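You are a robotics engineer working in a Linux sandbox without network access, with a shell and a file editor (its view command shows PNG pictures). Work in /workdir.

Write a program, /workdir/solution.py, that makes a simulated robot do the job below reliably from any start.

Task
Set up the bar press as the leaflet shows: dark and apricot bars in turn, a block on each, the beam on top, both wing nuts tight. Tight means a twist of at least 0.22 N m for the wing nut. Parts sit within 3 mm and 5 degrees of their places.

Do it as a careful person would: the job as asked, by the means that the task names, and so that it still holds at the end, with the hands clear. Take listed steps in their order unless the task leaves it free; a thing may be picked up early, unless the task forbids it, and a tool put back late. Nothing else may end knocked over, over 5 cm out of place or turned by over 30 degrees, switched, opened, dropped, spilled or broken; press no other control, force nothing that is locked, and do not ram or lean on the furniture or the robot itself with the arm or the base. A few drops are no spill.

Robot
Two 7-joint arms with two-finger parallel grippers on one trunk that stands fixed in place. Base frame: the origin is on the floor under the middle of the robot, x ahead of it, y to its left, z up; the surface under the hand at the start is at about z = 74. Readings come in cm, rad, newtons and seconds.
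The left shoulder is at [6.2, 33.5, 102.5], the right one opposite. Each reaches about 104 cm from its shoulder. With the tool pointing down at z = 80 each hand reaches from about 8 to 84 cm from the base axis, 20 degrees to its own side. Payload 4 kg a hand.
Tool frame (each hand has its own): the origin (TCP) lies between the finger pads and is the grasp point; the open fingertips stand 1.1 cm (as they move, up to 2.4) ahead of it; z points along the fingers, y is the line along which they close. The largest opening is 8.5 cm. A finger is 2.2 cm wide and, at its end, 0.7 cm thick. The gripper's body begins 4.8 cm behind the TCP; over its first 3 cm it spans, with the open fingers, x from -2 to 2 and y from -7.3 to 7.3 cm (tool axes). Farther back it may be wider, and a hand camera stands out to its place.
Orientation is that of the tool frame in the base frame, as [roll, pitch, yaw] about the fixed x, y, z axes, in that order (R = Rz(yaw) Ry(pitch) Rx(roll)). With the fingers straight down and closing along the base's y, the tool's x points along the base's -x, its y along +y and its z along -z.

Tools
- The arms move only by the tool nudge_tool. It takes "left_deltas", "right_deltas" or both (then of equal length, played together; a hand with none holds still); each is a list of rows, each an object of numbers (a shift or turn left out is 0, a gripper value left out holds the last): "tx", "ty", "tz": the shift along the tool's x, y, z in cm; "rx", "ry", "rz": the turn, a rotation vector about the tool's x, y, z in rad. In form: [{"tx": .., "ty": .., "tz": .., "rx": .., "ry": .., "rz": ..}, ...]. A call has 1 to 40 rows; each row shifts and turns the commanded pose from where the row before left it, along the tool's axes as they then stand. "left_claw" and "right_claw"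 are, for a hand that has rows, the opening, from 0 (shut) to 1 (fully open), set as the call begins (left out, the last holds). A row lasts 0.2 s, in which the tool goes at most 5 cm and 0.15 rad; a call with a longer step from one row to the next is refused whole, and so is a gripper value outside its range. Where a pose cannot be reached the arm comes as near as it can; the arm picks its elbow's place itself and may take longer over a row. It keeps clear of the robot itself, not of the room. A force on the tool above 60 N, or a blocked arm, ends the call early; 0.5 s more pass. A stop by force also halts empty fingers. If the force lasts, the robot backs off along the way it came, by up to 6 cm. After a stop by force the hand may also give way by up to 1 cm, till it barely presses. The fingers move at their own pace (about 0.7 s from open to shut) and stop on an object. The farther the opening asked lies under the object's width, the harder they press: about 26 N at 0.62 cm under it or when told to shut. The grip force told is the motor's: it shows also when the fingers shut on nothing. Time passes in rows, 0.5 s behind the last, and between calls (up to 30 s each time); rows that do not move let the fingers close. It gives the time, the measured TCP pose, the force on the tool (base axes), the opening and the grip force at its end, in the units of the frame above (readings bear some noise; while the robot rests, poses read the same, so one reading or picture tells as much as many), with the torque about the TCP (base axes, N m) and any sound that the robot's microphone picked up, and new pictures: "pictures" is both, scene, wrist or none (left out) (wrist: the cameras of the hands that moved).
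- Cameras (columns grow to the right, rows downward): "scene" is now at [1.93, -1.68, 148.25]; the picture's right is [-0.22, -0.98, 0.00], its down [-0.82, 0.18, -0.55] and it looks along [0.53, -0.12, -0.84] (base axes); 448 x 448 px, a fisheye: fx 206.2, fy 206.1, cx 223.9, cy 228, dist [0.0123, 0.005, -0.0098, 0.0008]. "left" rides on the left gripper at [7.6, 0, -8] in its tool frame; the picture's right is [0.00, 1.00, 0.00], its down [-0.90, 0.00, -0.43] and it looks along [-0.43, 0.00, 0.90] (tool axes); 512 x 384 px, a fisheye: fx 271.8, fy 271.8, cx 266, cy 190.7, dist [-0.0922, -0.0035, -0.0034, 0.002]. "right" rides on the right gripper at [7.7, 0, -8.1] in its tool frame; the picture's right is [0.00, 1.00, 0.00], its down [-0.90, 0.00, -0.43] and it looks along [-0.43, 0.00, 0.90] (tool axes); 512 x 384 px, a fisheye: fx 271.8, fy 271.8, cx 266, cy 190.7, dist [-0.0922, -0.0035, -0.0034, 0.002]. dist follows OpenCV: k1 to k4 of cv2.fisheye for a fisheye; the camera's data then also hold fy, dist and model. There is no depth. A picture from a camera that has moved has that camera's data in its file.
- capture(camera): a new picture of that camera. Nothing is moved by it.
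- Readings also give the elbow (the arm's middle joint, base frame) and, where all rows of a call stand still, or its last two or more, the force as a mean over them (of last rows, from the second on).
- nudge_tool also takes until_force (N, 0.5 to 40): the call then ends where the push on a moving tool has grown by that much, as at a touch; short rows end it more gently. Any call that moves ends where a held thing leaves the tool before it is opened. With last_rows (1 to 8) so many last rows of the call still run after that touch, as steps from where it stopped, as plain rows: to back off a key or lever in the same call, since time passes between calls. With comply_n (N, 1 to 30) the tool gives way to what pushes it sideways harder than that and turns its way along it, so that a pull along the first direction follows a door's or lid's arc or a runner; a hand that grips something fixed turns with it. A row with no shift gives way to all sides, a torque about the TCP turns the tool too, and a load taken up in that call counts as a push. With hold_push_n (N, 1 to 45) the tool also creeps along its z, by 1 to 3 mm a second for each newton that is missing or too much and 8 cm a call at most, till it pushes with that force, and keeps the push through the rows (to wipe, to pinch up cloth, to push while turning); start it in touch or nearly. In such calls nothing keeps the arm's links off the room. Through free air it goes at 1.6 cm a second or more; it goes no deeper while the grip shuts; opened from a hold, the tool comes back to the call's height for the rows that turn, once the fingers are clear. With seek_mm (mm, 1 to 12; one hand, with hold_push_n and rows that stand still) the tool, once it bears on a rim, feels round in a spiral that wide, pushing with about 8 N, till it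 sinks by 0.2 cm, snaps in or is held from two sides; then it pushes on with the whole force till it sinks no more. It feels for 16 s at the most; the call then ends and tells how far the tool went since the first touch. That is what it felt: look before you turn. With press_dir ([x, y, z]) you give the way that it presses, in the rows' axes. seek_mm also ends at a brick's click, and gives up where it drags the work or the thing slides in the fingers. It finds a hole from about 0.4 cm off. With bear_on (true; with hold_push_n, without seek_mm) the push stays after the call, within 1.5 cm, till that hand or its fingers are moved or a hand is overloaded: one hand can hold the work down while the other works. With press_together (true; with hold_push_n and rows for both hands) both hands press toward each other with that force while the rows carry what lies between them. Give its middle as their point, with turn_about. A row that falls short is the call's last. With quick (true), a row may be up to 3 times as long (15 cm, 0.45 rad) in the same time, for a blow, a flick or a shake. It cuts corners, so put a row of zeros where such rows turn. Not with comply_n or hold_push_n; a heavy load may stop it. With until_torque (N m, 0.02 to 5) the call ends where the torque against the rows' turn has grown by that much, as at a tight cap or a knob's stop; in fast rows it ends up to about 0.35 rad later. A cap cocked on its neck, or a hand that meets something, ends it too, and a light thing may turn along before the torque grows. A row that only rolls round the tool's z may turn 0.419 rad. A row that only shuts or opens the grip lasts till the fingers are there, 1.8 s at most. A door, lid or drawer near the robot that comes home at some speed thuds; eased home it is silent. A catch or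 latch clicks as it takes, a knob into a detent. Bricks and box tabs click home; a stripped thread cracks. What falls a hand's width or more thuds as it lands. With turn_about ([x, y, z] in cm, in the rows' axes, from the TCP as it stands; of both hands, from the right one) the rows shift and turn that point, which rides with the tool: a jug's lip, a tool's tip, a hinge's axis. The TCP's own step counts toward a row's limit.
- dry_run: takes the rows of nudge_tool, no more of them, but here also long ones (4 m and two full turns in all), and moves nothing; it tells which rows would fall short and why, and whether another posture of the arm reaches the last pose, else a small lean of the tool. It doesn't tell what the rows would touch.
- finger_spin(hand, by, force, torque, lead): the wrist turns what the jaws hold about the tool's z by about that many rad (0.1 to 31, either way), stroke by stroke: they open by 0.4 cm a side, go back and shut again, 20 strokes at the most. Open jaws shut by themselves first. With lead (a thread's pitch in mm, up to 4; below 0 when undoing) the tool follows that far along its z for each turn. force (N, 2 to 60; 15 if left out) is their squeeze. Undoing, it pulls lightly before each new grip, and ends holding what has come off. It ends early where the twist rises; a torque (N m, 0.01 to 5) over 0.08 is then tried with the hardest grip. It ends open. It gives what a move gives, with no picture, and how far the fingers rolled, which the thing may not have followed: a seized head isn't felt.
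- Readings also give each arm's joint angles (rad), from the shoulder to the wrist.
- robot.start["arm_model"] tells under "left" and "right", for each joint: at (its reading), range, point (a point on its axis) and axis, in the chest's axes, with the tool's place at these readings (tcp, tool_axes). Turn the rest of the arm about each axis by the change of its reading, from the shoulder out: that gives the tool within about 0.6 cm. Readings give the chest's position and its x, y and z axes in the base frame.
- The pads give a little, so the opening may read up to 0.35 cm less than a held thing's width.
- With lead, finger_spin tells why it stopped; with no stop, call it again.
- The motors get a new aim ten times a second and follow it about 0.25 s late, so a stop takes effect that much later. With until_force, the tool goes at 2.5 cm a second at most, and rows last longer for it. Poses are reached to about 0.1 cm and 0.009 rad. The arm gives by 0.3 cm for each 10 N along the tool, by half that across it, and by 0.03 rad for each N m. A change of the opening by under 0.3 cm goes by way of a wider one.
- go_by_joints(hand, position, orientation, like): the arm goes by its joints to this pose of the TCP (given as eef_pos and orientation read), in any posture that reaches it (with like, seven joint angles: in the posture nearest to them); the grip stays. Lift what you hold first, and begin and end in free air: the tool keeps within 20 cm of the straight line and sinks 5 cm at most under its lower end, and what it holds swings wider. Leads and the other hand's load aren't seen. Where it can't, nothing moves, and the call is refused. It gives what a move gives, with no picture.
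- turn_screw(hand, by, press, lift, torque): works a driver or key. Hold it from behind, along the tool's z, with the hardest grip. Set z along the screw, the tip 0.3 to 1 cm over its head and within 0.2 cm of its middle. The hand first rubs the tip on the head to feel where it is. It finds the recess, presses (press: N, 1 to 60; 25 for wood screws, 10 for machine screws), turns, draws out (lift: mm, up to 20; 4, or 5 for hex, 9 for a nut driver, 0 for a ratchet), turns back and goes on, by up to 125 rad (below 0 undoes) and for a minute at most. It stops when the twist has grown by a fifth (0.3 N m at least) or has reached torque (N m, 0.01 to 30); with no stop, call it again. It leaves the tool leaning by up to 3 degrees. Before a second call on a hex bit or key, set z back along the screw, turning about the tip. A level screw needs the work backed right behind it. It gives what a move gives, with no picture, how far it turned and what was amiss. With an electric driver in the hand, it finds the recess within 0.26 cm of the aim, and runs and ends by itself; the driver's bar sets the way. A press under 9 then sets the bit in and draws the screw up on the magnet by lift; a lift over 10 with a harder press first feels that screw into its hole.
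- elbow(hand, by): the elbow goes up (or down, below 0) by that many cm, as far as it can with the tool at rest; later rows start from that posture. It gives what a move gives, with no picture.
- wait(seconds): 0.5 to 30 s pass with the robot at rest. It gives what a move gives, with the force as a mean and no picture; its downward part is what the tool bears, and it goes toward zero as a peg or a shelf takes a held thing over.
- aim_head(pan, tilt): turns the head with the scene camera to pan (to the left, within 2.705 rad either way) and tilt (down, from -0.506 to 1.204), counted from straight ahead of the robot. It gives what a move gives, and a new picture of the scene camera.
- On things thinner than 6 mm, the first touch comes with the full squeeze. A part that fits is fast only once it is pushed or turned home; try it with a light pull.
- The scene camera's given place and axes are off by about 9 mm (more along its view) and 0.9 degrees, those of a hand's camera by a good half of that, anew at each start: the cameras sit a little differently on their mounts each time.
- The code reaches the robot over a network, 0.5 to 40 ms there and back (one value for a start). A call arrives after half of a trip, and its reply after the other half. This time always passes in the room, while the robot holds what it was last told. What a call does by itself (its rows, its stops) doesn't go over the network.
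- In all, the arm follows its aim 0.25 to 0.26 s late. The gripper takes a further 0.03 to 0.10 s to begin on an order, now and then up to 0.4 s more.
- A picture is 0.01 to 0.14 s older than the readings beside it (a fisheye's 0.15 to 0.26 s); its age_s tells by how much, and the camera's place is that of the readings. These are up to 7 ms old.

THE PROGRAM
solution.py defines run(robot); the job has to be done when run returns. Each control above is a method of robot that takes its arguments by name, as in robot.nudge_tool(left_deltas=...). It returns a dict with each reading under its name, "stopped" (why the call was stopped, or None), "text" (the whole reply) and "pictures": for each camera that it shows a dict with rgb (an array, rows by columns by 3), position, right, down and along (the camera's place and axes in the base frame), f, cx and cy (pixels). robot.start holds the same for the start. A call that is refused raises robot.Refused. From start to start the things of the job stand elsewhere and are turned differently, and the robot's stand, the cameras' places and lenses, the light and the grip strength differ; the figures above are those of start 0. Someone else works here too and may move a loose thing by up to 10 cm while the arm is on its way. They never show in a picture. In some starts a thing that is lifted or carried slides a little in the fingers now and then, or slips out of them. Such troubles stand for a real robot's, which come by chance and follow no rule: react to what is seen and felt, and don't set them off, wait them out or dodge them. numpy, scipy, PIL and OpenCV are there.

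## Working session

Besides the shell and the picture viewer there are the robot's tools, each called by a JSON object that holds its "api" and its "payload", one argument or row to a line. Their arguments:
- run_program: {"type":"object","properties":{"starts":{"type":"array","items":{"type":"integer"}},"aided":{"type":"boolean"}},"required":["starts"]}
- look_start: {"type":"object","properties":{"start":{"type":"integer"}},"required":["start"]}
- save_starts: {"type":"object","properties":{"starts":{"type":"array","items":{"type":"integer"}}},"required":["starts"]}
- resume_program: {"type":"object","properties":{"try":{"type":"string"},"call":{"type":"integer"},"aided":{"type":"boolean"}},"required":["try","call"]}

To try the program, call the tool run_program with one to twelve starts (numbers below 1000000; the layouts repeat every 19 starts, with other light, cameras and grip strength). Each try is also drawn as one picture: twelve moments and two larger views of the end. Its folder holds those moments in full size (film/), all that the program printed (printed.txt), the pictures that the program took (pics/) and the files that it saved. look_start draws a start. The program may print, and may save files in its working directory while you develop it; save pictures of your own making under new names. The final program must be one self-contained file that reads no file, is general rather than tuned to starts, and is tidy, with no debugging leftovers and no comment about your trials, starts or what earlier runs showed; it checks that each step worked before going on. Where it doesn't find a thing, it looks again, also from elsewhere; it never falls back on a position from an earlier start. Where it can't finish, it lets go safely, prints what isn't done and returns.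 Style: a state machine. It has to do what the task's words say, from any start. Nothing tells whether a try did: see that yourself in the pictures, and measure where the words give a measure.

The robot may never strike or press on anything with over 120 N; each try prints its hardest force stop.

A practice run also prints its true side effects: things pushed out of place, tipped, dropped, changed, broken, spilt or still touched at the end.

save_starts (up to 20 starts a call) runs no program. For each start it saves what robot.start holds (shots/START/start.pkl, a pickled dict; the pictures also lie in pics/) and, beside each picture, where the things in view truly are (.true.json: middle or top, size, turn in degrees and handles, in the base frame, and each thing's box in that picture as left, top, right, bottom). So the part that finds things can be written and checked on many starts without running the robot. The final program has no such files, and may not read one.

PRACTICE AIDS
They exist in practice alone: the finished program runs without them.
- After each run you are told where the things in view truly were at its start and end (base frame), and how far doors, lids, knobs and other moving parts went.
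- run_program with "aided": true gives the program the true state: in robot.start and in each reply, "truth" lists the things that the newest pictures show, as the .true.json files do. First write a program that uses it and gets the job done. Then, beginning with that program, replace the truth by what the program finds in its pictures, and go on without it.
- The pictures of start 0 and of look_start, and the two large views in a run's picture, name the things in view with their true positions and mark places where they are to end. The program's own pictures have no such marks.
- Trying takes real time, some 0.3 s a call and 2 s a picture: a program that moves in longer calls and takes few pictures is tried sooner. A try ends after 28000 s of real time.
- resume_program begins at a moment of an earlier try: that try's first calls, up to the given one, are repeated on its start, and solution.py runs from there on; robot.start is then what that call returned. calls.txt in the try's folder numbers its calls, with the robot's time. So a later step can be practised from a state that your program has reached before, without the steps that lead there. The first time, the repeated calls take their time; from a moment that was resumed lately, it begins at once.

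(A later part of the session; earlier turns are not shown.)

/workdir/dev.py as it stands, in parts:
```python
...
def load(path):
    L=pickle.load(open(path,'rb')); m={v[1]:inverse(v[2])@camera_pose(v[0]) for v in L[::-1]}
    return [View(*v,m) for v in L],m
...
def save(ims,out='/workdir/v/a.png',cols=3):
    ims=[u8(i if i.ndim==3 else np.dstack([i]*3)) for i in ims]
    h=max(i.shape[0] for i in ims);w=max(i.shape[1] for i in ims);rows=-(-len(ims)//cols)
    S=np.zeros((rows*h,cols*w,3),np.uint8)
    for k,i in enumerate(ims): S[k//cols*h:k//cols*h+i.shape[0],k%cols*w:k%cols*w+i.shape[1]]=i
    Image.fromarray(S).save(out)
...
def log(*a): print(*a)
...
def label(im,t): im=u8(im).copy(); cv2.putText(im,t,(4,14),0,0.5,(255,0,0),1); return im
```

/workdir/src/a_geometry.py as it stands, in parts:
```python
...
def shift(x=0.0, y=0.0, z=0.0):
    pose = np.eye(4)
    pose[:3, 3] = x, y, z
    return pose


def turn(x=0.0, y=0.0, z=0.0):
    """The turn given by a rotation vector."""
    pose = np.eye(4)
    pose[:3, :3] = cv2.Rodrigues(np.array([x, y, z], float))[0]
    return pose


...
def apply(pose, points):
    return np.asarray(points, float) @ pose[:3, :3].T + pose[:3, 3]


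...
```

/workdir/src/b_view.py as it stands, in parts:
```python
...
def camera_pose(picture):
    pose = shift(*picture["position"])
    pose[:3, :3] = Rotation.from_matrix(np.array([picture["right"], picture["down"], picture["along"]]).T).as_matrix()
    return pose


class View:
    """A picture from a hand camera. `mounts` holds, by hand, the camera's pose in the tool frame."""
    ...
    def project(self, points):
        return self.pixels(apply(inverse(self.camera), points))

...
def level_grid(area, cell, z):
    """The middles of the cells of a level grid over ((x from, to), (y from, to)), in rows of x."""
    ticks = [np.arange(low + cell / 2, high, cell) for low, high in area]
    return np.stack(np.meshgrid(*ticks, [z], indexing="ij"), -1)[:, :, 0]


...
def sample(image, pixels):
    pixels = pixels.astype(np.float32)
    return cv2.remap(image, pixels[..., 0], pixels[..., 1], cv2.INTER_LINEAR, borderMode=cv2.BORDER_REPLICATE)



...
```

{"api": "run_program", "payload": {
  "starts": [100,101,102,103,104,105,106,107,108,109,110,111]
}}

```text
start 100: the program ran to its end; ended at 1303 s after 730 calls; force stops 0; side effects: none; picture: runs/037_start100/film.png
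truly, at the start (base frame, cm): press base middle [39.8, 3.3, 80.7], turned -91.0 degrees; side wall middle [47.8, 26.2, 78.1], turned -92.0 degrees; side wall middle [52.6, 26.1, 78.1], turned -92.0 degrees; cross plate middle [27.3, 24.3, 77.6], turned -92.0 degrees; cross plate middle [30.7, 24.2, 77.6], turned -92.0 degrees; cross plate middle [34.1, 24.1, 77.6], turned -92.0 degrees; cross plate middle [37.5, 24.0, 77.6], turned -92.0 degrees; cross plate middle [40.9, 23.9, 77.6], turned -92.0 degrees; dark bar middle [58.6, -11.7, 75.0], turned -5.0 degrees; press block middle [36.0, -17.0, 77.2], turned -92.0 degrees; apricot bar middle [48.4, -25.5, 76.8], turned 38.0 degrees; press block middle [35.5, -22.0, 77.2], turned 81.0 degrees; dark bar middle [45.8, -42.2, 75.6], turned -92.0 degrees; press block middle [31.5, -43.1, 76.6], turned -141.0 degrees; apricot bar middle [49.2, -17.6, 76.8], turned -95.0 degrees; press block middle [29.7, -32.3, 77.2], turned 85.0 degrees
truly, at the end (base frame, cm): press base middle [39.8, 3.4, 80.7], turned -91.0 degrees; side wall middle [35.3, 3.5, 79.0], turned 89.0 degrees; side wall middle [44.3, 3.3, 79.0], turned -91.0 degrees; cross plate middle [39.7, -3.8, 79.6], turned 179.0 degrees; cross plate middle [40.0, 10.5, 79.6], turned -1.0 degrees; cross plate middle [39.8, -0.2, 79.6], turned -1.0 degrees; cross plate middle [39.8, 7.0, 79.6], turned -1.0 degrees; cross plate middle [39.7, 3.4, 79.6], turned -1.0 degrees; press block middle [39.9, 8.7, 81.6], turned -91.0 degrees; press block middle [39.9, 5.2, 81.6], turned 89.0 degrees; press block middle [39.8, -1.9, 81.6], turned -91.0 degrees; press block middle [39.9, 1.6, 81.6], turned 89.0 degrees; press beam middle [39.8, 3.3, 84.2], turned 89.0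 degrees; wing nut middle [40.0, 14.2, 86.2], turned 92.0 degrees; wing nut middle [39.6, -7.4, 86.2], turned -37.0 degrees; plate holder middle [34.1, 24.1, 76.1], turned -92.0 degrees
Setback in align: the plate met the press too early.
The press is set up and both wing nuts are tight.

start 101: the program ran to its end; ended at 1405 s after 793 calls; force stops 0; side effects: none; picture: runs/037_start101/film.png
truly, at the start (base frame, cm): press base middle [46.1, 2.6, 80.7], turned -91.0 degrees; side wall middle [51.1, 27.5, 78.1], turned -91.0 degrees; side wall middle [55.9, 27.5, 78.1], turned -91.0 degrees; cross plate middle [30.6, 25.3, 77.6], turned -91.0 degrees; cross plate middle [34.0, 25.3, 77.6], turned -91.0 degrees; cross plate middle [37.4, 25.2, 77.6], turned -91.0 degrees; cross plate middle [40.8, 25.2, 77.6], turned -91.0 degrees; cross plate middle [44.2, 25.1, 77.6], turned -91.0 degrees; dark bar middle [30.3, -31.3, 76.4], turned 105.0 degrees; press block middle [49.0, -45.0, 75.8], turned 54.0 degrees; apricot bar middle [58.2, -6.0, 76.4], turned 79.0 degrees; press block middle [31.5, -42.6, 75.8], turned -89.0 degrees; dark bar middle [54.2, -26.0, 76.8], turned 143.0 degrees; press block middle [41.2, -25.7, 77.2], turned 43.0 degrees; apricot bar middle [64.1, -31.9, 75.0], turned 64.0 degrees; press block middle [38.1, -16.4, 77.2], turned 127.0 degrees
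truly, at the end (base frame, cm): press base middle [46.0, 2.6, 80.7], turned -91.0 degrees; side wall middle [50.5, 2.5, 79.0], turned -91.0 degrees; side wall middle [41.6, 2.7, 79.0], turned 89.0 degrees; cross plate middle [45.9, -4.6, 79.6], turned 179.0 degrees; cross plate middle [46.2, 9.8, 79.6], turned -1.0 degrees; cross plate middle [46.0, -1.0, 79.6], turned -1.0 degrees; cross plate middle [46.1, 6.2, 79.6], turned -1.0 degrees; cross plate middle [46.0, 2.6, 79.6], turned -1.0 degrees; press block middle [46.2, 7.9, 81.6], turned -91.0 degrees; press block middle [46.0, -2.8, 81.6], turned -91.0 degrees; press block middle [46.0, 0.8, 81.6], turned 89.0 degrees; press block middle [46.1, 4.3, 81.6], turned -91.0 degrees; press beam middle [46.1, 2.6, 84.2], turned -91.0 degrees; wing nut middle [45.9, -8.2, 86.2], turned 58.0 degrees; wing nut middle [46.2, 13.4, 86.2], turned 79.0 degrees; plate holder middle [37.3, 25.2, 76.1], turned -91.0 degrees
Setback in insert: the block seems to have shifted in the fingers.
Setback in pick: the block is not where it was.
The press is set up and both wing nuts are tight.

start 102: the program ran to its end; ended at 1500 s after 801 calls; force stops 0; side effects: none; picture: runs/037_start102/film.png
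truly, at the start (base frame, cm): press base middle [59.4, 5.7, 80.7], turned 178.0 degrees; side wall middle [60.4, 37.0, 78.1], turned -89.0 degrees; side wall middle [65.2, 37.1, 78.1], turned -89.0 degrees; cross plate middle [40.1, 34.1, 77.6], turned -89.0 degrees; cross plate middle [43.5, 34.1, 77.6], turned -89.0 degrees; cross plate middle [46.9, 34.2, 77.6], turned -89.0 degrees; cross plate middle [50.3, 34.3, 77.6], turned -89.0 degrees; cross plate middle [53.7, 34.3, 77.6], turned -89.0 degrees; dark bar middle [37.1, -16.1, 76.4], turned -2.0 degrees; press block middle [49.6, 18.1, 77.2], turned -46.0 degrees; apricot bar middle [74.7, -17.8, 75.0], turned -172.0 degrees; press block middle [47.8, -25.2, 77.2], turned 128.0 degrees; dark bar middle [68.9, -32.6, 75.0], turned 95.0 degrees; press block middle [48.7, -11.7, 77.2], turned 141.0 degrees; apricot bar middle [45.1, -33.4, 75.0], turned -92.0 degrees; press block middle [38.3, -25.4, 77.2], turned -144.0 degrees
truly, at the end (base frame, cm): press base middle [59.2, 5.5, 80.7], turned 178.0 degrees; side wall middle [59.3, 10.0, 79.0], turned -2.0 degrees; side wall middle [59.0, 1.0, 79.0], turned 178.0 degrees; cross plate middle [66.4, 5.2, 79.6], turned -92.0 degrees; cross plate middle [52.0, 5.7, 79.6], turned 88.0 degrees; cross plate middle [62.8, 5.3, 79.6], turned 88.0 degrees; cross plate middle [55.6, 5.6, 79.6], turned 88.0 degrees; cross plate middle [59.2, 5.4, 79.6], turned 88.0 degrees; press block middle [53.8, 5.7, 81.6], turned -2.0 degrees; press block middle [57.3, 5.6, 81.6], turned -2.0 degrees; press block middle [60.9, 5.4, 81.6], turned -2.0 degrees; press block middle [64.6, 5.3, 81.6], turned -3.0 degrees; press beam middle [59.2, 5.4, 84.2], turned 178.0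 degrees; wing nut middle [48.4, 5.8, 86.2], turned 88.0 degrees; wing nut middle [70.0, 5.1, 86.2], turned -91.0 degrees; plate holder middle [46.6, 34.2, 76.1], turned -89.0 degrees
Setback in inspect: the plate is not where it was.
Setback in pick: the block is not where it was.
The press is set up and both wing nuts are tight.

start 103: the program ran to its end; ended at 1451 s after 840 calls; force stops 0; side effects: none; picture: runs/037_start103/film.png
truly, at the start (base frame, cm): press base middle [41.8, 6.0, 80.7], turned -90.0 degrees; side wall middle [46.4, 31.0, 78.1], turned -90.0 degrees; side wall middle [51.2, 31.0, 78.1], turned -90.0 degrees; cross plate middle [26.0, 28.5, 77.6], turned -90.0 degrees; cross plate middle [29.4, 28.5, 77.6], turned -90.0 degrees; cross plate middle [32.8, 28.5, 77.6], turned -90.0 degrees; cross plate middle [36.2, 28.5, 77.6], turned -90.0 degrees; cross plate middle [39.6, 28.5, 77.6], turned -90.0 degrees; dark bar middle [58.5, -21.4, 75.0], turned -160.0 degrees; press block middle [35.2, -10.1, 77.2], turned -85.0 degrees; apricot bar middle [54.4, 4.6, 76.4], turned 48.0 degrees; press block middle [37.7, -29.9, 77.2], turned 147.0 degrees; dark bar middle [48.3, -18.7, 76.8], turned -90.0 degrees; press block middle [26.8, -28.7, 77.2], turned -46.0 degrees; apricot bar middle [52.5, -39.6, 75.5], turned 93.0 degrees; press block middle [23.6, -12.5, 77.2], turned -5.0 degrees
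truly, at the end (base frame, cm): press base middle [41.7, 6.1, 80.7], turned -90.0 degrees; side wall middle [46.2, 6.1, 79.0], turned -90.0 degrees; side wall middle [37.2, 6.0, 79.0], turned 90.0 degrees; cross plate middle [41.7, -1.1, 79.6], turned 0.0 degrees; cross plate middle [41.7, 13.2, 79.6], turned 0.0 degrees; cross plate middle [41.7, 2.5, 79.6], turned 0.0 degrees; cross plate middle [41.7, 9.6, 79.6], turned 0.0 degrees; cross plate middle [41.7, 6.0, 79.6], turned 0.0 degrees; press block middle [41.7, 11.3, 81.6], turned -90.0 degrees; press block middle [41.8, 7.8, 81.6], turned -90.0 degrees; press block middle [41.6, 0.7, 81.6], turned 90.0 degrees; press block middle [41.8, 4.3, 81.6], turned -90.0 degrees; press beam middle [41.7, 6.0, 84.2], turned -90.0 degrees; wing nut middle [41.7, -4.7, 86.2], turned -107.0 degrees; wing nut middle [41.7, 16.9, 86.2], turned 167.0 degrees; plate holder middle [32.8, 28.5, 76.1], turned -90.0 degrees
Setback in insert: the dark bar seems to have shifted in the fingers.
Setback in insert: the beam met the press too early.
The press is set up and both wing nuts are tight.

start 104: the program ran to its end; ended at 1351 s after 759 calls; force stops 0; side effects: none; picture: runs/037_start104/film.png
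truly, at the start (base frame, cm): press base middle [56.8, 1.0, 80.7], turned -90.0 degrees; side wall middle [61.4, 26.0, 78.1], turned -90.0 degrees; side wall middle [66.2, 26.0, 78.1], turned -90.0 degrees; cross plate middle [41.0, 23.5, 77.6], turned -90.0 degrees; cross plate middle [44.4, 23.5, 77.6], turned -90.0 degrees; cross plate middle [47.8, 23.5, 77.6], turned -90.0 degrees; cross plate middle [51.2, 23.5, 77.6], turned -90.0 degrees; cross plate middle [54.6, 23.5, 77.6], turned -90.0 degrees; dark bar middle [64.3, -27.5, 76.8], turned -17.0 degrees; press block middle [76.3, -8.2, 75.4], turned 179.0 degrees; apricot bar middle [73.7, -41.1, 75.0], turned -56.0 degrees; press block middle [72.8, -25.8, 75.8], turned -3.0 degrees; dark bar middle [56.9, -43.8, 75.7], turned -51.0 degrees; press block middle [48.3, -44.6, 76.5], turned 170.0 degrees; apricot bar middle [63.3, -34.9, 76.8], turned -90.0 degrees; press block middle [47.9, -27.1, 77.2], turned 52.0 degrees
truly, at the end (base frame, cm): press base middle [56.9, 1.0, 80.7], turned -90.0 degrees; side wall middle [61.4, 1.0, 79.0], turned -90.0 degrees; side wall middle [52.4, 1.0, 79.0], turned 90.0 degrees; cross plate middle [56.9, -6.2, 79.6], turned 180.0 degrees; cross plate middle [56.9, 8.2, 79.6], turned -180.0 degrees; cross plate middle [57.0, 4.6, 79.6], turned 0.0 degrees; cross plate middle [57.0, 1.0, 79.6], turned 0.0 degrees; cross plate middle [56.9, -2.6, 79.6], turned 0.0 degrees; press block middle [56.8, -4.3, 81.6], turned 90.0 degrees; press block middle [57.0, 2.8, 81.6], turned 90.0 degrees; press block middle [57.0, -0.8, 81.6], turned 90.0 degrees; press block middle [56.9, 6.3, 81.6], turned 90.0 degrees; press beam middle [56.9, 1.0, 84.2], turned -90.0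 degrees; wing nut middle [56.9, 11.8, 86.2], turned -98.0 degrees; plate holder middle [47.5, 23.5, 76.1], turned -91.0 degrees; wall holder middle [63.9, 26.0, 76.2], turned -90.0 degrees
The press is set up and both wing nuts are tight.

start 105: the program ran to its end; ended at 1517 s after 803 calls; force stops 0; side effects: none; picture: runs/037_start105/film.png
truly, at the start (base frame, cm): press base middle [46.8, 5.5, 80.7], turned -89.0 degrees; side wall middle [50.9, 30.6, 78.1], turned -89.0 degrees; side wall middle [55.7, 30.7, 78.1], turned -89.0 degrees; cross plate middle [30.5, 27.7, 77.6], turned -89.0 degrees; cross plate middle [33.9, 27.8, 77.6], turned -89.0 degrees; cross plate middle [37.3, 27.8, 77.6], turned -89.0 degrees; cross plate middle [40.7, 27.9, 77.6], turned -89.0 degrees; cross plate middle [44.1, 28.0, 77.6], turned -89.0 degrees; dark bar middle [64.1, -16.0, 75.5], turned -151.0 degrees; press block middle [37.7, -12.6, 77.2], turned 93.0 degrees; apricot bar middle [54.0, -24.6, 76.8], turned -89.0 degrees; press block middle [42.7, -21.8, 77.2], turned -125.0 degrees; dark bar middle [61.3, 10.9, 76.1], turned -83.0 degrees; press block middle [29.6, -26.9, 77.2], turned 84.0 degrees; apricot bar middle [51.8, -39.0, 75.8], turned 33.0 degrees; press block middle [41.7, -31.1, 77.2], turned -89.0 degrees
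truly, at the end (base frame, cm): press base middle [46.9, 5.5, 80.7], turned -89.0 degrees; side wall middle [42.3, 5.4, 79.0], turned 91.0 degrees; side wall middle [51.4, 5.6, 79.0], turned -89.0 degrees; cross plate middle [46.7, 12.7, 79.6], turned 1.0 degrees; cross plate middle [47.0, -1.6, 79.6], turned 1.0 degrees; cross plate middle [47.0, 1.9, 79.6], turned 1.0 degrees; cross plate middle [46.8, 9.1, 79.6], turned 1.0 degrees; cross plate middle [46.8, 5.5, 79.6], turned 1.0 degrees; press block middle [46.7, 10.9, 81.6], turned 91.0 degrees; press block middle [46.8, 7.2, 81.6], turned -89.0 degrees; press block middle [47.0, 0.2, 81.6], turned 91.0 degrees; press block middle [46.8, 3.8, 81.6], turned 91.0 degrees; press beam middle [46.8, 5.5, 84.2], turned -89.0 degrees; wing nut middle [47.1, -5.3, 86.2], turned 42.0 degrees; wing nut middle [46.6, 16.3, 86.2], turned 172.0 degrees; plate holder middle [37.2, 27.8, 76.1], turned -89.0 degrees
The press is set up and both wing nuts are tight.

start 106: the program ran to its end; ended at 1376 s after 767 calls; force stops 0; side effects: none; picture: runs/037_start106/film.png
truly, at the start (base frame, cm): press base middle [63.1, 0.2, 80.7], turned 89.0 degrees; side wall middle [66.5, 26.6, 78.1], turned -89.0 degrees; side wall middle [71.3, 26.6, 78.1], turned -89.0 degrees; cross plate middle [46.1, 23.9, 77.6], turned -89.0 degrees; cross plate middle [49.5, 23.9, 77.6], turned -89.0 degrees; cross plate middle [52.9, 23.9, 77.6], turned -89.0 degrees; cross plate middle [56.3, 24.0, 77.6], turned -89.0 degrees; cross plate middle [59.7, 24.0, 77.6], turned -89.0 degrees; dark bar middle [45.7, -21.9, 76.4], turned -68.0 degrees; press block middle [63.5, -43.6, 76.6], turned 39.0 degrees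; apricot bar middle [55.9, -45.2, 75.0], turned 2.0 degrees; press block middle [42.2, -11.7, 77.2], turned -32.0 degrees; dark bar middle [75.0, -6.8, 76.4], turned -156.0 degrees; press block middle [49.2, -44.2, 75.8], turned -96.0 degrees; apricot bar middle [80.3, -23.8, 75.0], turned 68.0 degrees; press block middle [42.4, -30.8, 77.2], turned 92.0 degrees
truly, at the end (base frame, cm): press base middle [63.1, 0.3, 80.7], turned 88.0 degrees; side wall middle [58.6, 0.4, 79.0], turned 88.0 degrees; side wall middle [67.6, 0.2, 79.0], turned -92.0 degrees; cross plate middle [62.8, -6.9, 79.6], turned 179.0 degrees; cross plate middle [63.0, 0.3, 79.6], turned -1.0 degrees; cross plate middle [63.2, 7.5, 79.6], turned -1.0 degrees; cross plate middle [63.1, 3.9, 79.6], turned -1.0 degrees; press block middle [63.1, -1.5, 81.6], turned 89.0 degrees; press block middle [63.2, 5.6, 81.6], turned 88.0 degrees; press block middle [63.2, 2.1, 81.6], turned -92.0 degrees; press block middle [62.8, -5.1, 81.6], turned 89.0 degrees; press beam middle [63.1, 0.3, 84.2], turned 89.0 degrees; wing nut middle [63.4, 11.1, 86.2], turned 96.0 degrees; wing nut middle [62.8, -10.5, 86.2], turned -29.0 degrees; plate holder middle [52.9, 24.0, 76.1], turned -90.0 degrees; wall holder middle [68.8, 26.6, 76.2], turned -89.0 degrees
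Setback in start_nut: the base is not where it was.
The press is set up and both wing nuts are tight.

start 107: the program ran to its end; ended at 1561 s after 863 calls; force stops 0; side effects: none; picture: runs/037_start107/film.png
truly, at the start (base frame, cm): press base middle [51.3, 6.4, 80.6], turned 6.0 degrees; side wall middle [51.4, 26.0, 78.1], turned -90.0 degrees; side wall middle [56.2, 26.0, 78.1], turned -90.0 degrees; cross plate middle [31.0, 23.5, 77.6], turned -90.0 degrees; cross plate middle [34.4, 23.5, 77.6], turned -90.0 degrees; cross plate middle [37.8, 23.5, 77.6], turned -90.0 degrees; cross plate middle [41.2, 23.5, 77.6], turned -90.0 degrees; cross plate middle [44.6, 23.5, 77.6], turned -90.0 degrees; dark bar middle [49.7, -42.9, 75.0], turned 88.0 degrees; press block middle [41.4, -44.9, 75.8], turned 91.0 degrees; apricot bar middle [52.2, -21.4, 76.8], turned 141.0 degrees; press block middle [63.8, -29.1, 75.8], turned 172.0 degrees; dark bar middle [59.3, -10.6, 76.4], turned -92.0 degrees; press block middle [41.4, -17.5, 77.2], turned -116.0 degrees; apricot bar middle [50.4, -7.7, 76.4], turned 4.0 degrees; press block middle [29.0, -29.8, 77.2], turned -159.0 degrees
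truly, at the end (base frame, cm): press base middle [51.6, 6.1, 80.6], turned 3.0 degrees; side wall middle [51.3, 10.6, 78.9], turned 3.0 degrees; side wall middle [51.8, 1.6, 78.9], turned -177.0 degrees; cross plate middle [44.4, 5.7, 79.6], turned -87.0 degrees; cross plate middle [58.8, 6.6, 79.4], turned -86.0 degrees; cross plate middle [48.0, 6.0, 79.5], turned -87.0 degrees; cross plate middle [55.2, 6.4, 79.5], turned -87.0 degrees; cross plate middle [51.6, 6.2, 79.5], turned -87.0 degrees; press block middle [49.8, 6.0, 81.5], turned -177.0 degrees; press block middle [56.9, 6.5, 81.4], turned -177.0 degrees; press block middle [53.4, 6.2, 81.5], turned -176.0 degrees; press block middle [46.2, 5.8, 81.5], turned -177.0 degrees; press beam middle [51.6, 6.1, 84.1], turned -177.0 degrees; wing nut middle [40.8, 5.5, 86.2], turned -115.0 degrees; wing nut middle [62.4, 6.7, 85.9], turned 77.0 degrees; plate holder middle [37.8, 23.5, 76.1], turned -90.0 degrees
Setback in insert: the wall met the press too early.
Setback in insert: the block seems to have shifted in the fingers.
The press is set up and both wing nuts are tight.

start 108: the program ran to its end; ended at 1331 s after 753 calls; force stops 0; side effects: none; picture: runs/037_start108/film.png
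truly, at the start (base frame, cm): press base middle [56.8, 1.0, 80.7], turned -90.0 degrees; side wall middle [61.4, 26.0, 78.1], turned -90.0 degrees; side wall middle [66.2, 26.0, 78.1], turned -90.0 degrees; cross plate middle [41.0, 23.5, 77.6], turned -90.0 degrees; cross plate middle [44.4, 23.5, 77.6], turned -90.0 degrees; cross plate middle [47.8, 23.5, 77.6], turned -90.0 degrees; cross plate middle [51.2, 23.5, 77.6], turned -90.0 degrees; cross plate middle [54.6, 23.5, 77.6], turned -90.0 degrees; dark bar middle [74.8, -28.6, 75.0], turned 68.0 degrees; press block middle [51.8, -23.4, 77.2], turned -141.0 degrees; apricot bar middle [62.7, -26.1, 76.8], turned -113.0 degrees; press block middle [40.6, -17.4, 77.2], turned 163.0 degrees; dark bar middle [50.9, -33.5, 76.4], turned -113.0 degrees; press block middle [40.2, -32.7, 77.2], turned 77.0 degrees; apricot bar middle [67.3, -43.2, 75.9], turned -160.0 degrees; press block middle [54.1, -43.7, 75.8], turned -99.0 degrees
truly, at the end (base frame, cm): press base middle [56.8, 1.1, 80.7], turned -90.0 degrees; side wall middle [52.3, 1.1, 79.0], turned 90.0 degrees; side wall middle [61.3, 1.1, 79.0], turned -90.0 degrees; cross plate middle [56.8, -6.1, 79.6], turned -180.0 degrees; cross plate middle [56.8, 8.3, 79.6], turned -180.0 degrees; cross plate middle [56.8, -2.5, 79.6], turned 0.0 degrees; cross plate middle [56.8, 1.1, 79.6], turned 0.0 degrees; cross plate middle [56.8, 4.7, 79.6], turned 0.0 degrees; press block middle [56.9, 6.5, 81.6], turned -90.0 degrees; press block middle [56.7, -0.7, 81.6], turned -90.0 degrees; press block middle [56.8, -4.2, 81.6], turned 90.0 degrees; press block middle [56.8, 2.8, 81.6], turned -90.0 degrees; press beam middle [56.9, 1.0, 84.2], turned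 -90.0 degrees; wing nut middle [56.8, 11.9, 86.2], turned -104.0 degrees; plate holder middle [47.5, 23.5, 76.1], turned -90.0 degrees; wall holder middle [63.8, 26.0, 76.2], turned -90.0 degrees
Setback in pick: the block is not where it was.
The press is set up and both wing nuts are tight.

start 109: the program ran to its end; ended at 1462 s after 832 calls; force stops 0; side effects: none; picture: runs/037_start109/film.png
truly, at the start (base frame, cm): press base middle [51.8, -9.0, 80.7], turned -90.0 degrees; side wall middle [56.4, 16.0, 78.1], turned -90.0 degrees; side wall middle [61.2, 16.0, 78.1], turned -90.0 degrees; cross plate middle [36.0, 13.5, 77.6], turned -90.0 degrees; cross plate middle [39.4, 13.5, 77.6], turned -90.0 degrees; cross plate middle [42.8, 13.5, 77.6], turned -90.0 degrees; cross plate middle [46.2, 13.5, 77.6], turned -90.0 degrees; cross plate middle [49.6, 13.5, 77.6], turned -90.0 degrees; dark bar middle [47.1, -37.9, 76.4], turned 12.0 degrees; press block middle [31.7, -27.7, 77.2], turned -44.0 degrees; apricot bar middle [58.3, -39.3, 76.8], turned -90.0 degrees; press block middle [69.7, -37.7, 75.8], turned -129.0 degrees; dark bar middle [63.0, -4.9, 76.4], turned -9.0 degrees; press block middle [37.6, -42.6, 77.2], turned -166.0 degrees; apricot bar middle [54.2, -53.2, 75.0], turned 95.0 degrees; press block middle [42.5, -57.0, 75.4], turned -94.0 degrees
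truly, at the end (base frame, cm): press base middle [51.8, -8.9, 80.7], turned -90.0 degrees; side wall middle [56.3, -8.9, 79.0], turned -90.0 degrees; side wall middle [47.2, -8.8, 79.0], turned 90.0 degrees; cross plate middle [51.7, -16.1, 79.6], turned 180.0 degrees; cross plate middle [51.7, -1.7, 79.6], turned 180.0 degrees; cross plate middle [51.7, -5.3, 79.6], turned 180.0 degrees; cross plate middle [51.7, -8.9, 79.6], turned 0.0 degrees; cross plate middle [51.7, -12.5, 79.6], turned 0.0 degrees; press block middle [51.7, -10.7, 81.6], turned 90.0 degrees; press block middle [51.8, -3.5, 81.6], turned -90.0 degrees; press block middle [51.9, -7.1, 81.6], turned -90.0 degrees; press block middle [51.7, -14.2, 81.6], turned 90.0 degrees; press beam middle [51.8, -8.9, 84.2], turned 90.0 degrees; wing nut middle [51.7, -19.7, 86.2], turned -59.0 degrees; oblong platter middle [58.3, -36.5, 75.9], turned -90.0 degrees; plate holder middle [42.7, 13.5, 76.1], turned -90.0 degrees
The press is set up and both wing nuts are tight.

start 110: the program ran to its end; ended at 1451 s after 807 calls; force stops 0; side effects: none; picture: runs/037_start110/film.png
truly, at the start (base frame, cm): press base middle [46.8, -4.0, 80.7], turned -90.0 degrees; side wall middle [51.4, 21.0, 78.1], turned -90.0 degrees; side wall middle [56.2, 21.0, 78.1], turned -90.0 degrees; cross plate middle [31.0, 18.5, 77.6], turned -90.0 degrees; cross plate middle [34.4, 18.5, 77.6], turned -90.0 degrees; cross plate middle [37.8, 18.5, 77.6], turned -90.0 degrees; cross plate middle [41.2, 18.5, 77.6], turned -90.0 degrees; cross plate middle [44.6, 18.5, 77.6], turned -90.0 degrees; dark bar middle [56.9, -1.7, 76.4], turned 176.0 degrees; press block middle [42.9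, -23.6, 77.2], turned 15.0 degrees; apricot bar middle [58.1, -15.1, 76.4], turned 27.0 degrees; press block middle [27.9, -41.2, 77.2], turned -144.0 degrees; dark bar middle [42.8, -44.1, 76.4], turned 139.0 degrees; press block middle [40.8, -34.5, 77.2], turned -90.0 degrees; apricot bar middle [63.7, -33.7, 75.7], turned 75.0 degrees; press block middle [26.0, -13.3, 77.2], turned 11.0 degrees
truly, at the end (base frame, cm): press base middle [46.8, -4.0, 80.7], turned -90.0 degrees; side wall middle [42.3, -4.0, 79.0], turned 90.0 degrees; side wall middle [51.3, -4.0, 79.0], turned -90.0 degrees; cross plate middle [46.7, -11.2, 79.6], turned -180.0 degrees; cross plate middle [46.8, 3.1, 79.6], turned 0.0 degrees; cross plate middle [46.7, -7.6, 79.6], turned -180.0 degrees; cross plate middle [46.7, -0.5, 79.6], turned 180.0 degrees; cross plate middle [46.7, -4.0, 79.6], turned -180.0 degrees; press block middle [46.8, 1.3, 81.6], turned 90.0 degrees; press block middle [46.7, -9.4, 81.6], turned -90.0 degrees; press block middle [46.7, -2.3, 81.6], turned -90.0 degrees; press block middle [46.7, -5.8, 81.6], turned 90.0 degrees; press beam middle [46.7, -4.1, 84.2], turned -90.0 degrees; wing nut middle [46.7, -14.8, 86.2], turned 55.0 degrees; wing nut middle [46.8, 6.8, 86.2], turned -79.0 degrees; oblong platter middle [53.3, -31.5, 75.9], turned -90.0 degrees
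Setback in insert: the wall met the press too early.
Setback in align: the left arm was stopped in row 6 (left hand): the held thing left the tool; the commanded pose is now the measured one.
Setback in insert: the dark bar seems to have shifted in the fingers.
The press is set up and both wing nuts are tight.

start 111: the program ran to its end; ended at 1363 s after 765 calls; force stops 0; side effects: none; picture: runs/037_start111/film.png
truly, at the start (base frame, cm): press base middle [46.8, 6.0, 80.7], turned -90.0 degrees; side wall middle [51.4, 31.0, 78.1], turned -90.0 degrees; side wall middle [56.2, 31.0, 78.1], turned -90.0 degrees; cross plate middle [31.0, 28.5, 77.6], turned -90.0 degrees; cross plate middle [34.4, 28.5, 77.6], turned -90.0 degrees; cross plate middle [37.8, 28.5, 77.6], turned -90.0 degrees; cross plate middle [41.2, 28.5, 77.6], turned -90.0 degrees; cross plate middle [44.6, 28.5, 77.6], turned -90.0 degrees; dark bar middle [59.9, 12.2, 76.4], turned 131.0 degrees; press block middle [40.8, -12.5, 77.2], turned -90.0 degrees; apricot bar middle [58.3, 2.3, 76.4], turned 178.0 degrees; press block middle [40.8, -18.5, 77.2], turned -90.0 degrees; dark bar middle [64.3, -24.3, 75.0], turned 33.0 degrees; press block middle [40.8, -24.5, 77.2], turned -90.0 degrees; apricot bar middle [34.0, -39.7, 75.0], turned 85.0 degrees; press block middle [26.5, -13.3, 77.2], turned -15.0 degrees
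truly, at the end (base frame, cm): press base middle [46.8, 6.1, 80.7], turned -91.0 degrees; side wall middle [42.3, 6.2, 79.0], turned 89.0 degrees; side wall middle [51.3, 6.1, 79.0], turned -91.0 degrees; cross plate middle [46.7, -1.1, 79.6], turned 179.0 degrees; cross plate middle [46.9, 13.3, 79.6], turned -1.0 degrees; cross plate middle [46.8, 2.5, 79.6], turned -1.0 degrees; cross plate middle [46.8, 9.8, 79.6], turned -1.0 degrees; cross plate middle [46.7, 6.1, 79.6], turned -1.0 degrees; press block middle [47.0, 11.5, 81.6], turned 89.0 degrees; press block middle [46.9, 8.0, 81.6], turned 89.0 degrees; press block middle [46.8, 4.3, 81.6], turned -91.0 degrees; press block middle [46.8, 0.8, 81.6], turned 89.0 degrees; press beam middle [46.8, 6.0, 84.2], turned -91.0 degrees; wing nut middle [46.6, -4.7, 86.2], turned -107.0 degrees; plate holder middle [37.6, 28.5, 76.1], turned -90.0 degrees; wall holder middle [53.7, 31.0, 76.2], turned -90.0 degrees
Setback in pick: the block is not where it was.
The press is set up and both wing nuts are tight.
```

```bash
cd /workdir; cp solution.py v/final_037.py; ls runs/037_start107 runs/037_start107/film | head -60; ls runs/037_start107/pics | wc -l; head -c 1500 runs/037_start107/calls.txt
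```

```text
runs/037_start107:
calls.txt
film
film.png
pics
printed.txt
solution.py

runs/037_start107/film:
00_0s.png
01_52s.png
02_124s.png
03_200s.png
04_277s.png
05_386s.png
06_537s.png
07_738s.png
08_965s.png
09_1188s.png
10_1392s.png
11_1561s.png
218
1 0.8 s nudge_tool
2 1.5 s nudge_tool
3 9.4 s go_by_joints
4 19.5 s go_by_joints
5 20.5 s wait
6 20.5 s capture
7 20.5 s capture
8 23.2 s nudge_tool
9 24.2 s wait
10 24.3 s capture
11 24.3 s capture
12 26.9 s nudge_tool
13 27.9 s wait
14 27.9 s capture
15 27.9 s capture
16 30.5 s nudge_tool
17 31.5 s wait
18 31.5 s capture
19 31.5 s capture
20 40.1 s nudge_tool
21 45.3 s nudge_tool
22 46.9 s elbow
23 47.9 s wait
24 47.9 s capture
25 51.9 s nudge_tool
26 52.9 s wait
27 52.9 s capture
28 56.9 s nudge_tool
29 57.9 s wait
30 57.9 s capture
31 61.7 s nudge_tool
32 64.7 s nudge_tool
33 65.7 s wait
34 65.7 s capture
35 69.7 s nudge_tool
36 70.7 s wait
37 70.7 s capture
38 74.7 s nudge_tool
39 75.7 s wait
40 75.7 s capture
41 112.6 s nudge_tool
42 113.6 s wait
43 113.6 s capture
44 115.6 s nudge_tool
45 116.6 s wait
46 116.6 s capture
47 123.8 s nudge_tool
48 126.5 s nudge_tool
49 127.6 s wait
50 127.6 s capture
51 129.5 s nudge_tool
52 131.2 s nudge_tool
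53 132.1 s nudge_tool
54 134.0 s nudge_tool
55 138.0 s nudge_tool
56 141.4 s nudge_tool
57 142.8 s nudge_tool
58 143.8 s wait
59 143.8 s capture
60 144.6 s nudge_tool
61 145.7 s nudge_tool
62 146.8 s nudge_tool
63 147.9 s nudge_tool
64 149.1 s nudge_tool
65 150.8 s nudge_tool
66 152.6 s nudge_tool
67 154.3 s nudge_tool
68 155.8 s nudge_tool
69 157.0 s nudge_tool
70 158.0 s nudge_tool
71 159.7 s nudge_tool
72 160.6 s nudge_tool
73 162.6 s nudge_tool
74 164.3 s nudge_tool
75 168.1 s nudge_tool
76 169.1 s wait
77 169.1 s capture
78 171
```

View /workdir/runs/037_start107/film.png

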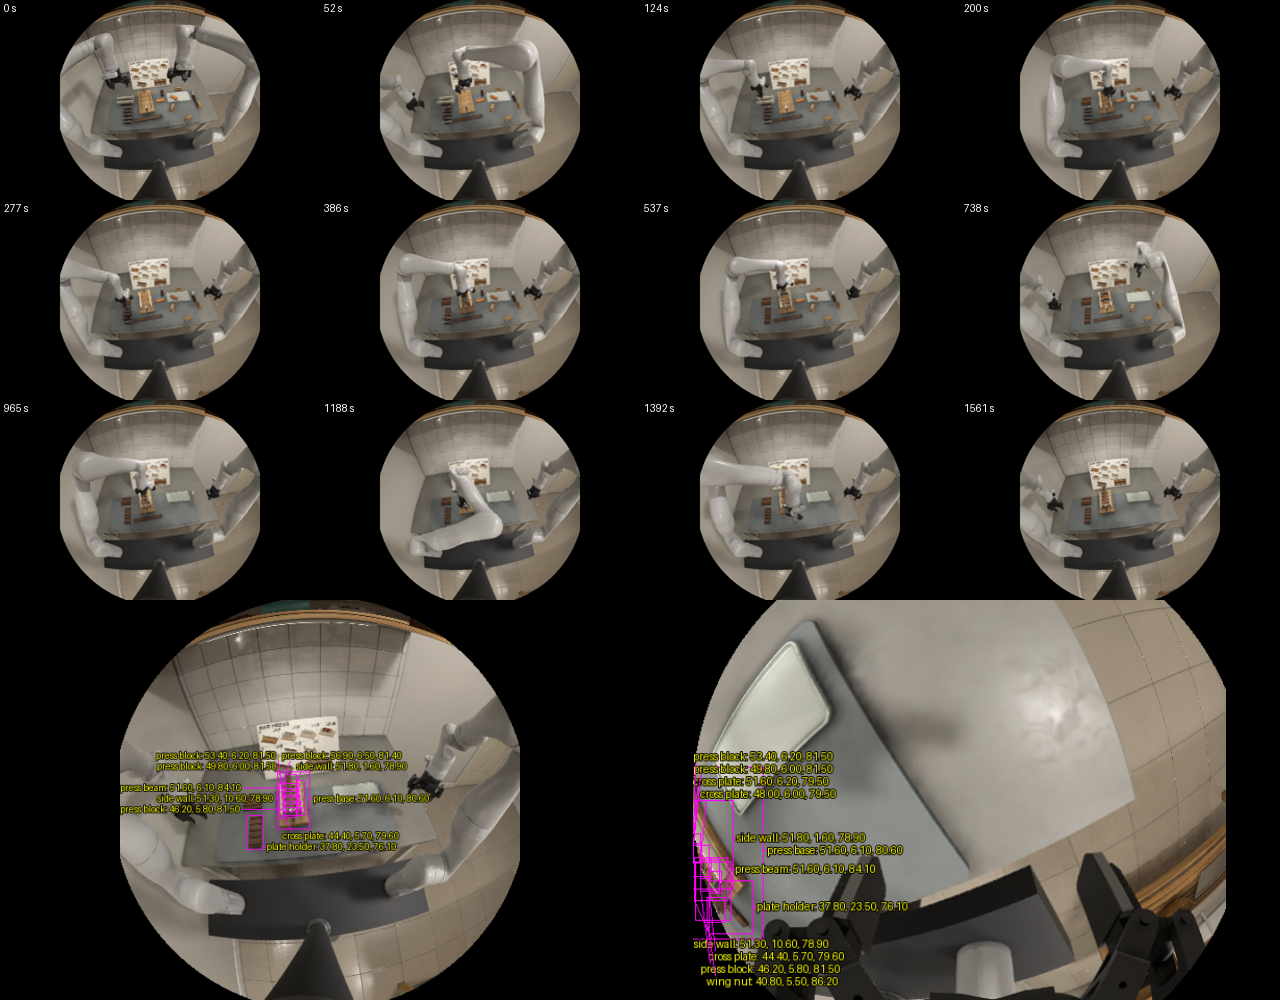

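```bash
cd /workdir; ls runs/037_start107/pics | head -8; cat runs/037_start107/pics/$(ls runs/037_start107/pics | grep json | sed -n 40p); echo; cat runs/037_start107/printed.txt; tail -3 runs/037_start107/calls.txt
```

```text
000_left.json
000_left.png
000_right.json
000_right.png
000_scene.json
000_scene.png
008_left.json
008_left.png
{"position": [37.72, 15.76, 91.81], "right": [-1.0, 0.002, -0.0026], "down": [0.0007, 0.9021, 0.4315], "along": [0.0033, 0.4315, -0.9021], "f": 271.8, "cx": 266.0, "cy": 190.7, "fy": 271.8, "dist": [-0.0922, -0.0035, -0.0034, 0.002], "model": "fisheye", "age_s": 0.176}
Setback in insert: the wall met the press too early.
Setback in insert: the block seems to have shifted in the fingers.
The press is set up and both wing nuts are tight.
861 1555.6 s elbow
862 1559.3 s nudge_tool
863 1560.6 s elbow
```

```bash
cd /workdir; cat > bars.py <<'E'
# usage: bars.py RUN start:x,y,turn ...  -> contact sheet of the hand picture that best shows the four bars in the mould
exec(open('/workdir/dev.py').read())
import sys
ims=[]
for a in sys.argv[2:]:
    s,b=a.split(':'); x,y,t=map(float,b.split(',')); B=shift(x,y,79.75)@turn(z=np.radians(t)%np.pi); best=None
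    for f in sorted(glob.glob(f'runs/{sys.argv[1]}_start{s}/pics/*.json')):
        p=json.load(open(f))
        if 'scene' in f or np.hypot(p['position'][0]-x,p['position'][1]-y)>16 or p['position'][2]>100: continue
        p['rgb']=np.array(Image.open(f[:-4]+'png').convert('RGB')); v=View(p,'h',camera_pose(p),8,{'h':np.eye(4)})
        P=apply(B,np.array([[(cx,cy,0) for cy in np.linspace(-2.8,2.8,7)] for cx in 3.55*np.array([1.5,.5,-.5,-1.5])]))
        C=np.median(sample(v.rgb,v.project(P)),1); L=np.log(C[:,0]+5); sc=min(L[1]-L[0],L[1]-L[2],L[3]-L[2])+0.3*min(np.log(C[[1,3],0]/C[[1,3],2]))
        if best is None or sc>best[0]: best=(sc,v,f,C)
    sc,v,f,C=best; G=apply(B,level_grid(((-13,13),(-7,7)),0.06,0)); im=sample(v.rgb,v.project(G))[::-1].transpose(1,0,2)[::-1]
    ims.append(label(np.ascontiguousarray(im),f'{s} {f[-14:-5]}'))
save(ims,cols=3)
E
python bars.py 037 100:39.8,3.4,-91 101:46,2.6,-91 102:59.2,5.5,178 103:41.7,6.1,-90 104:56.9,1,-90 105:46.9,5.5,-89 106:63.1,0.3,88 107:51.6,6.1,3 108:56.8,1.1,-90 109:51.8,-8.9,-90 110:46.8,-4,-90 111:46.8,6.1,-91
```

```text
/workdir/bars.py:12: RuntimeWarning: divide by zero encountered in log
  C=np.median(sample(v.rgb,v.project(P)),1); L=np.log(C[:,0]+5); sc=min(L[1]-L[0],L[1]-L[2],L[3]-L[2])+0.3*min(np.log(C[[1,3],0]/C[[1,3],2]))
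```

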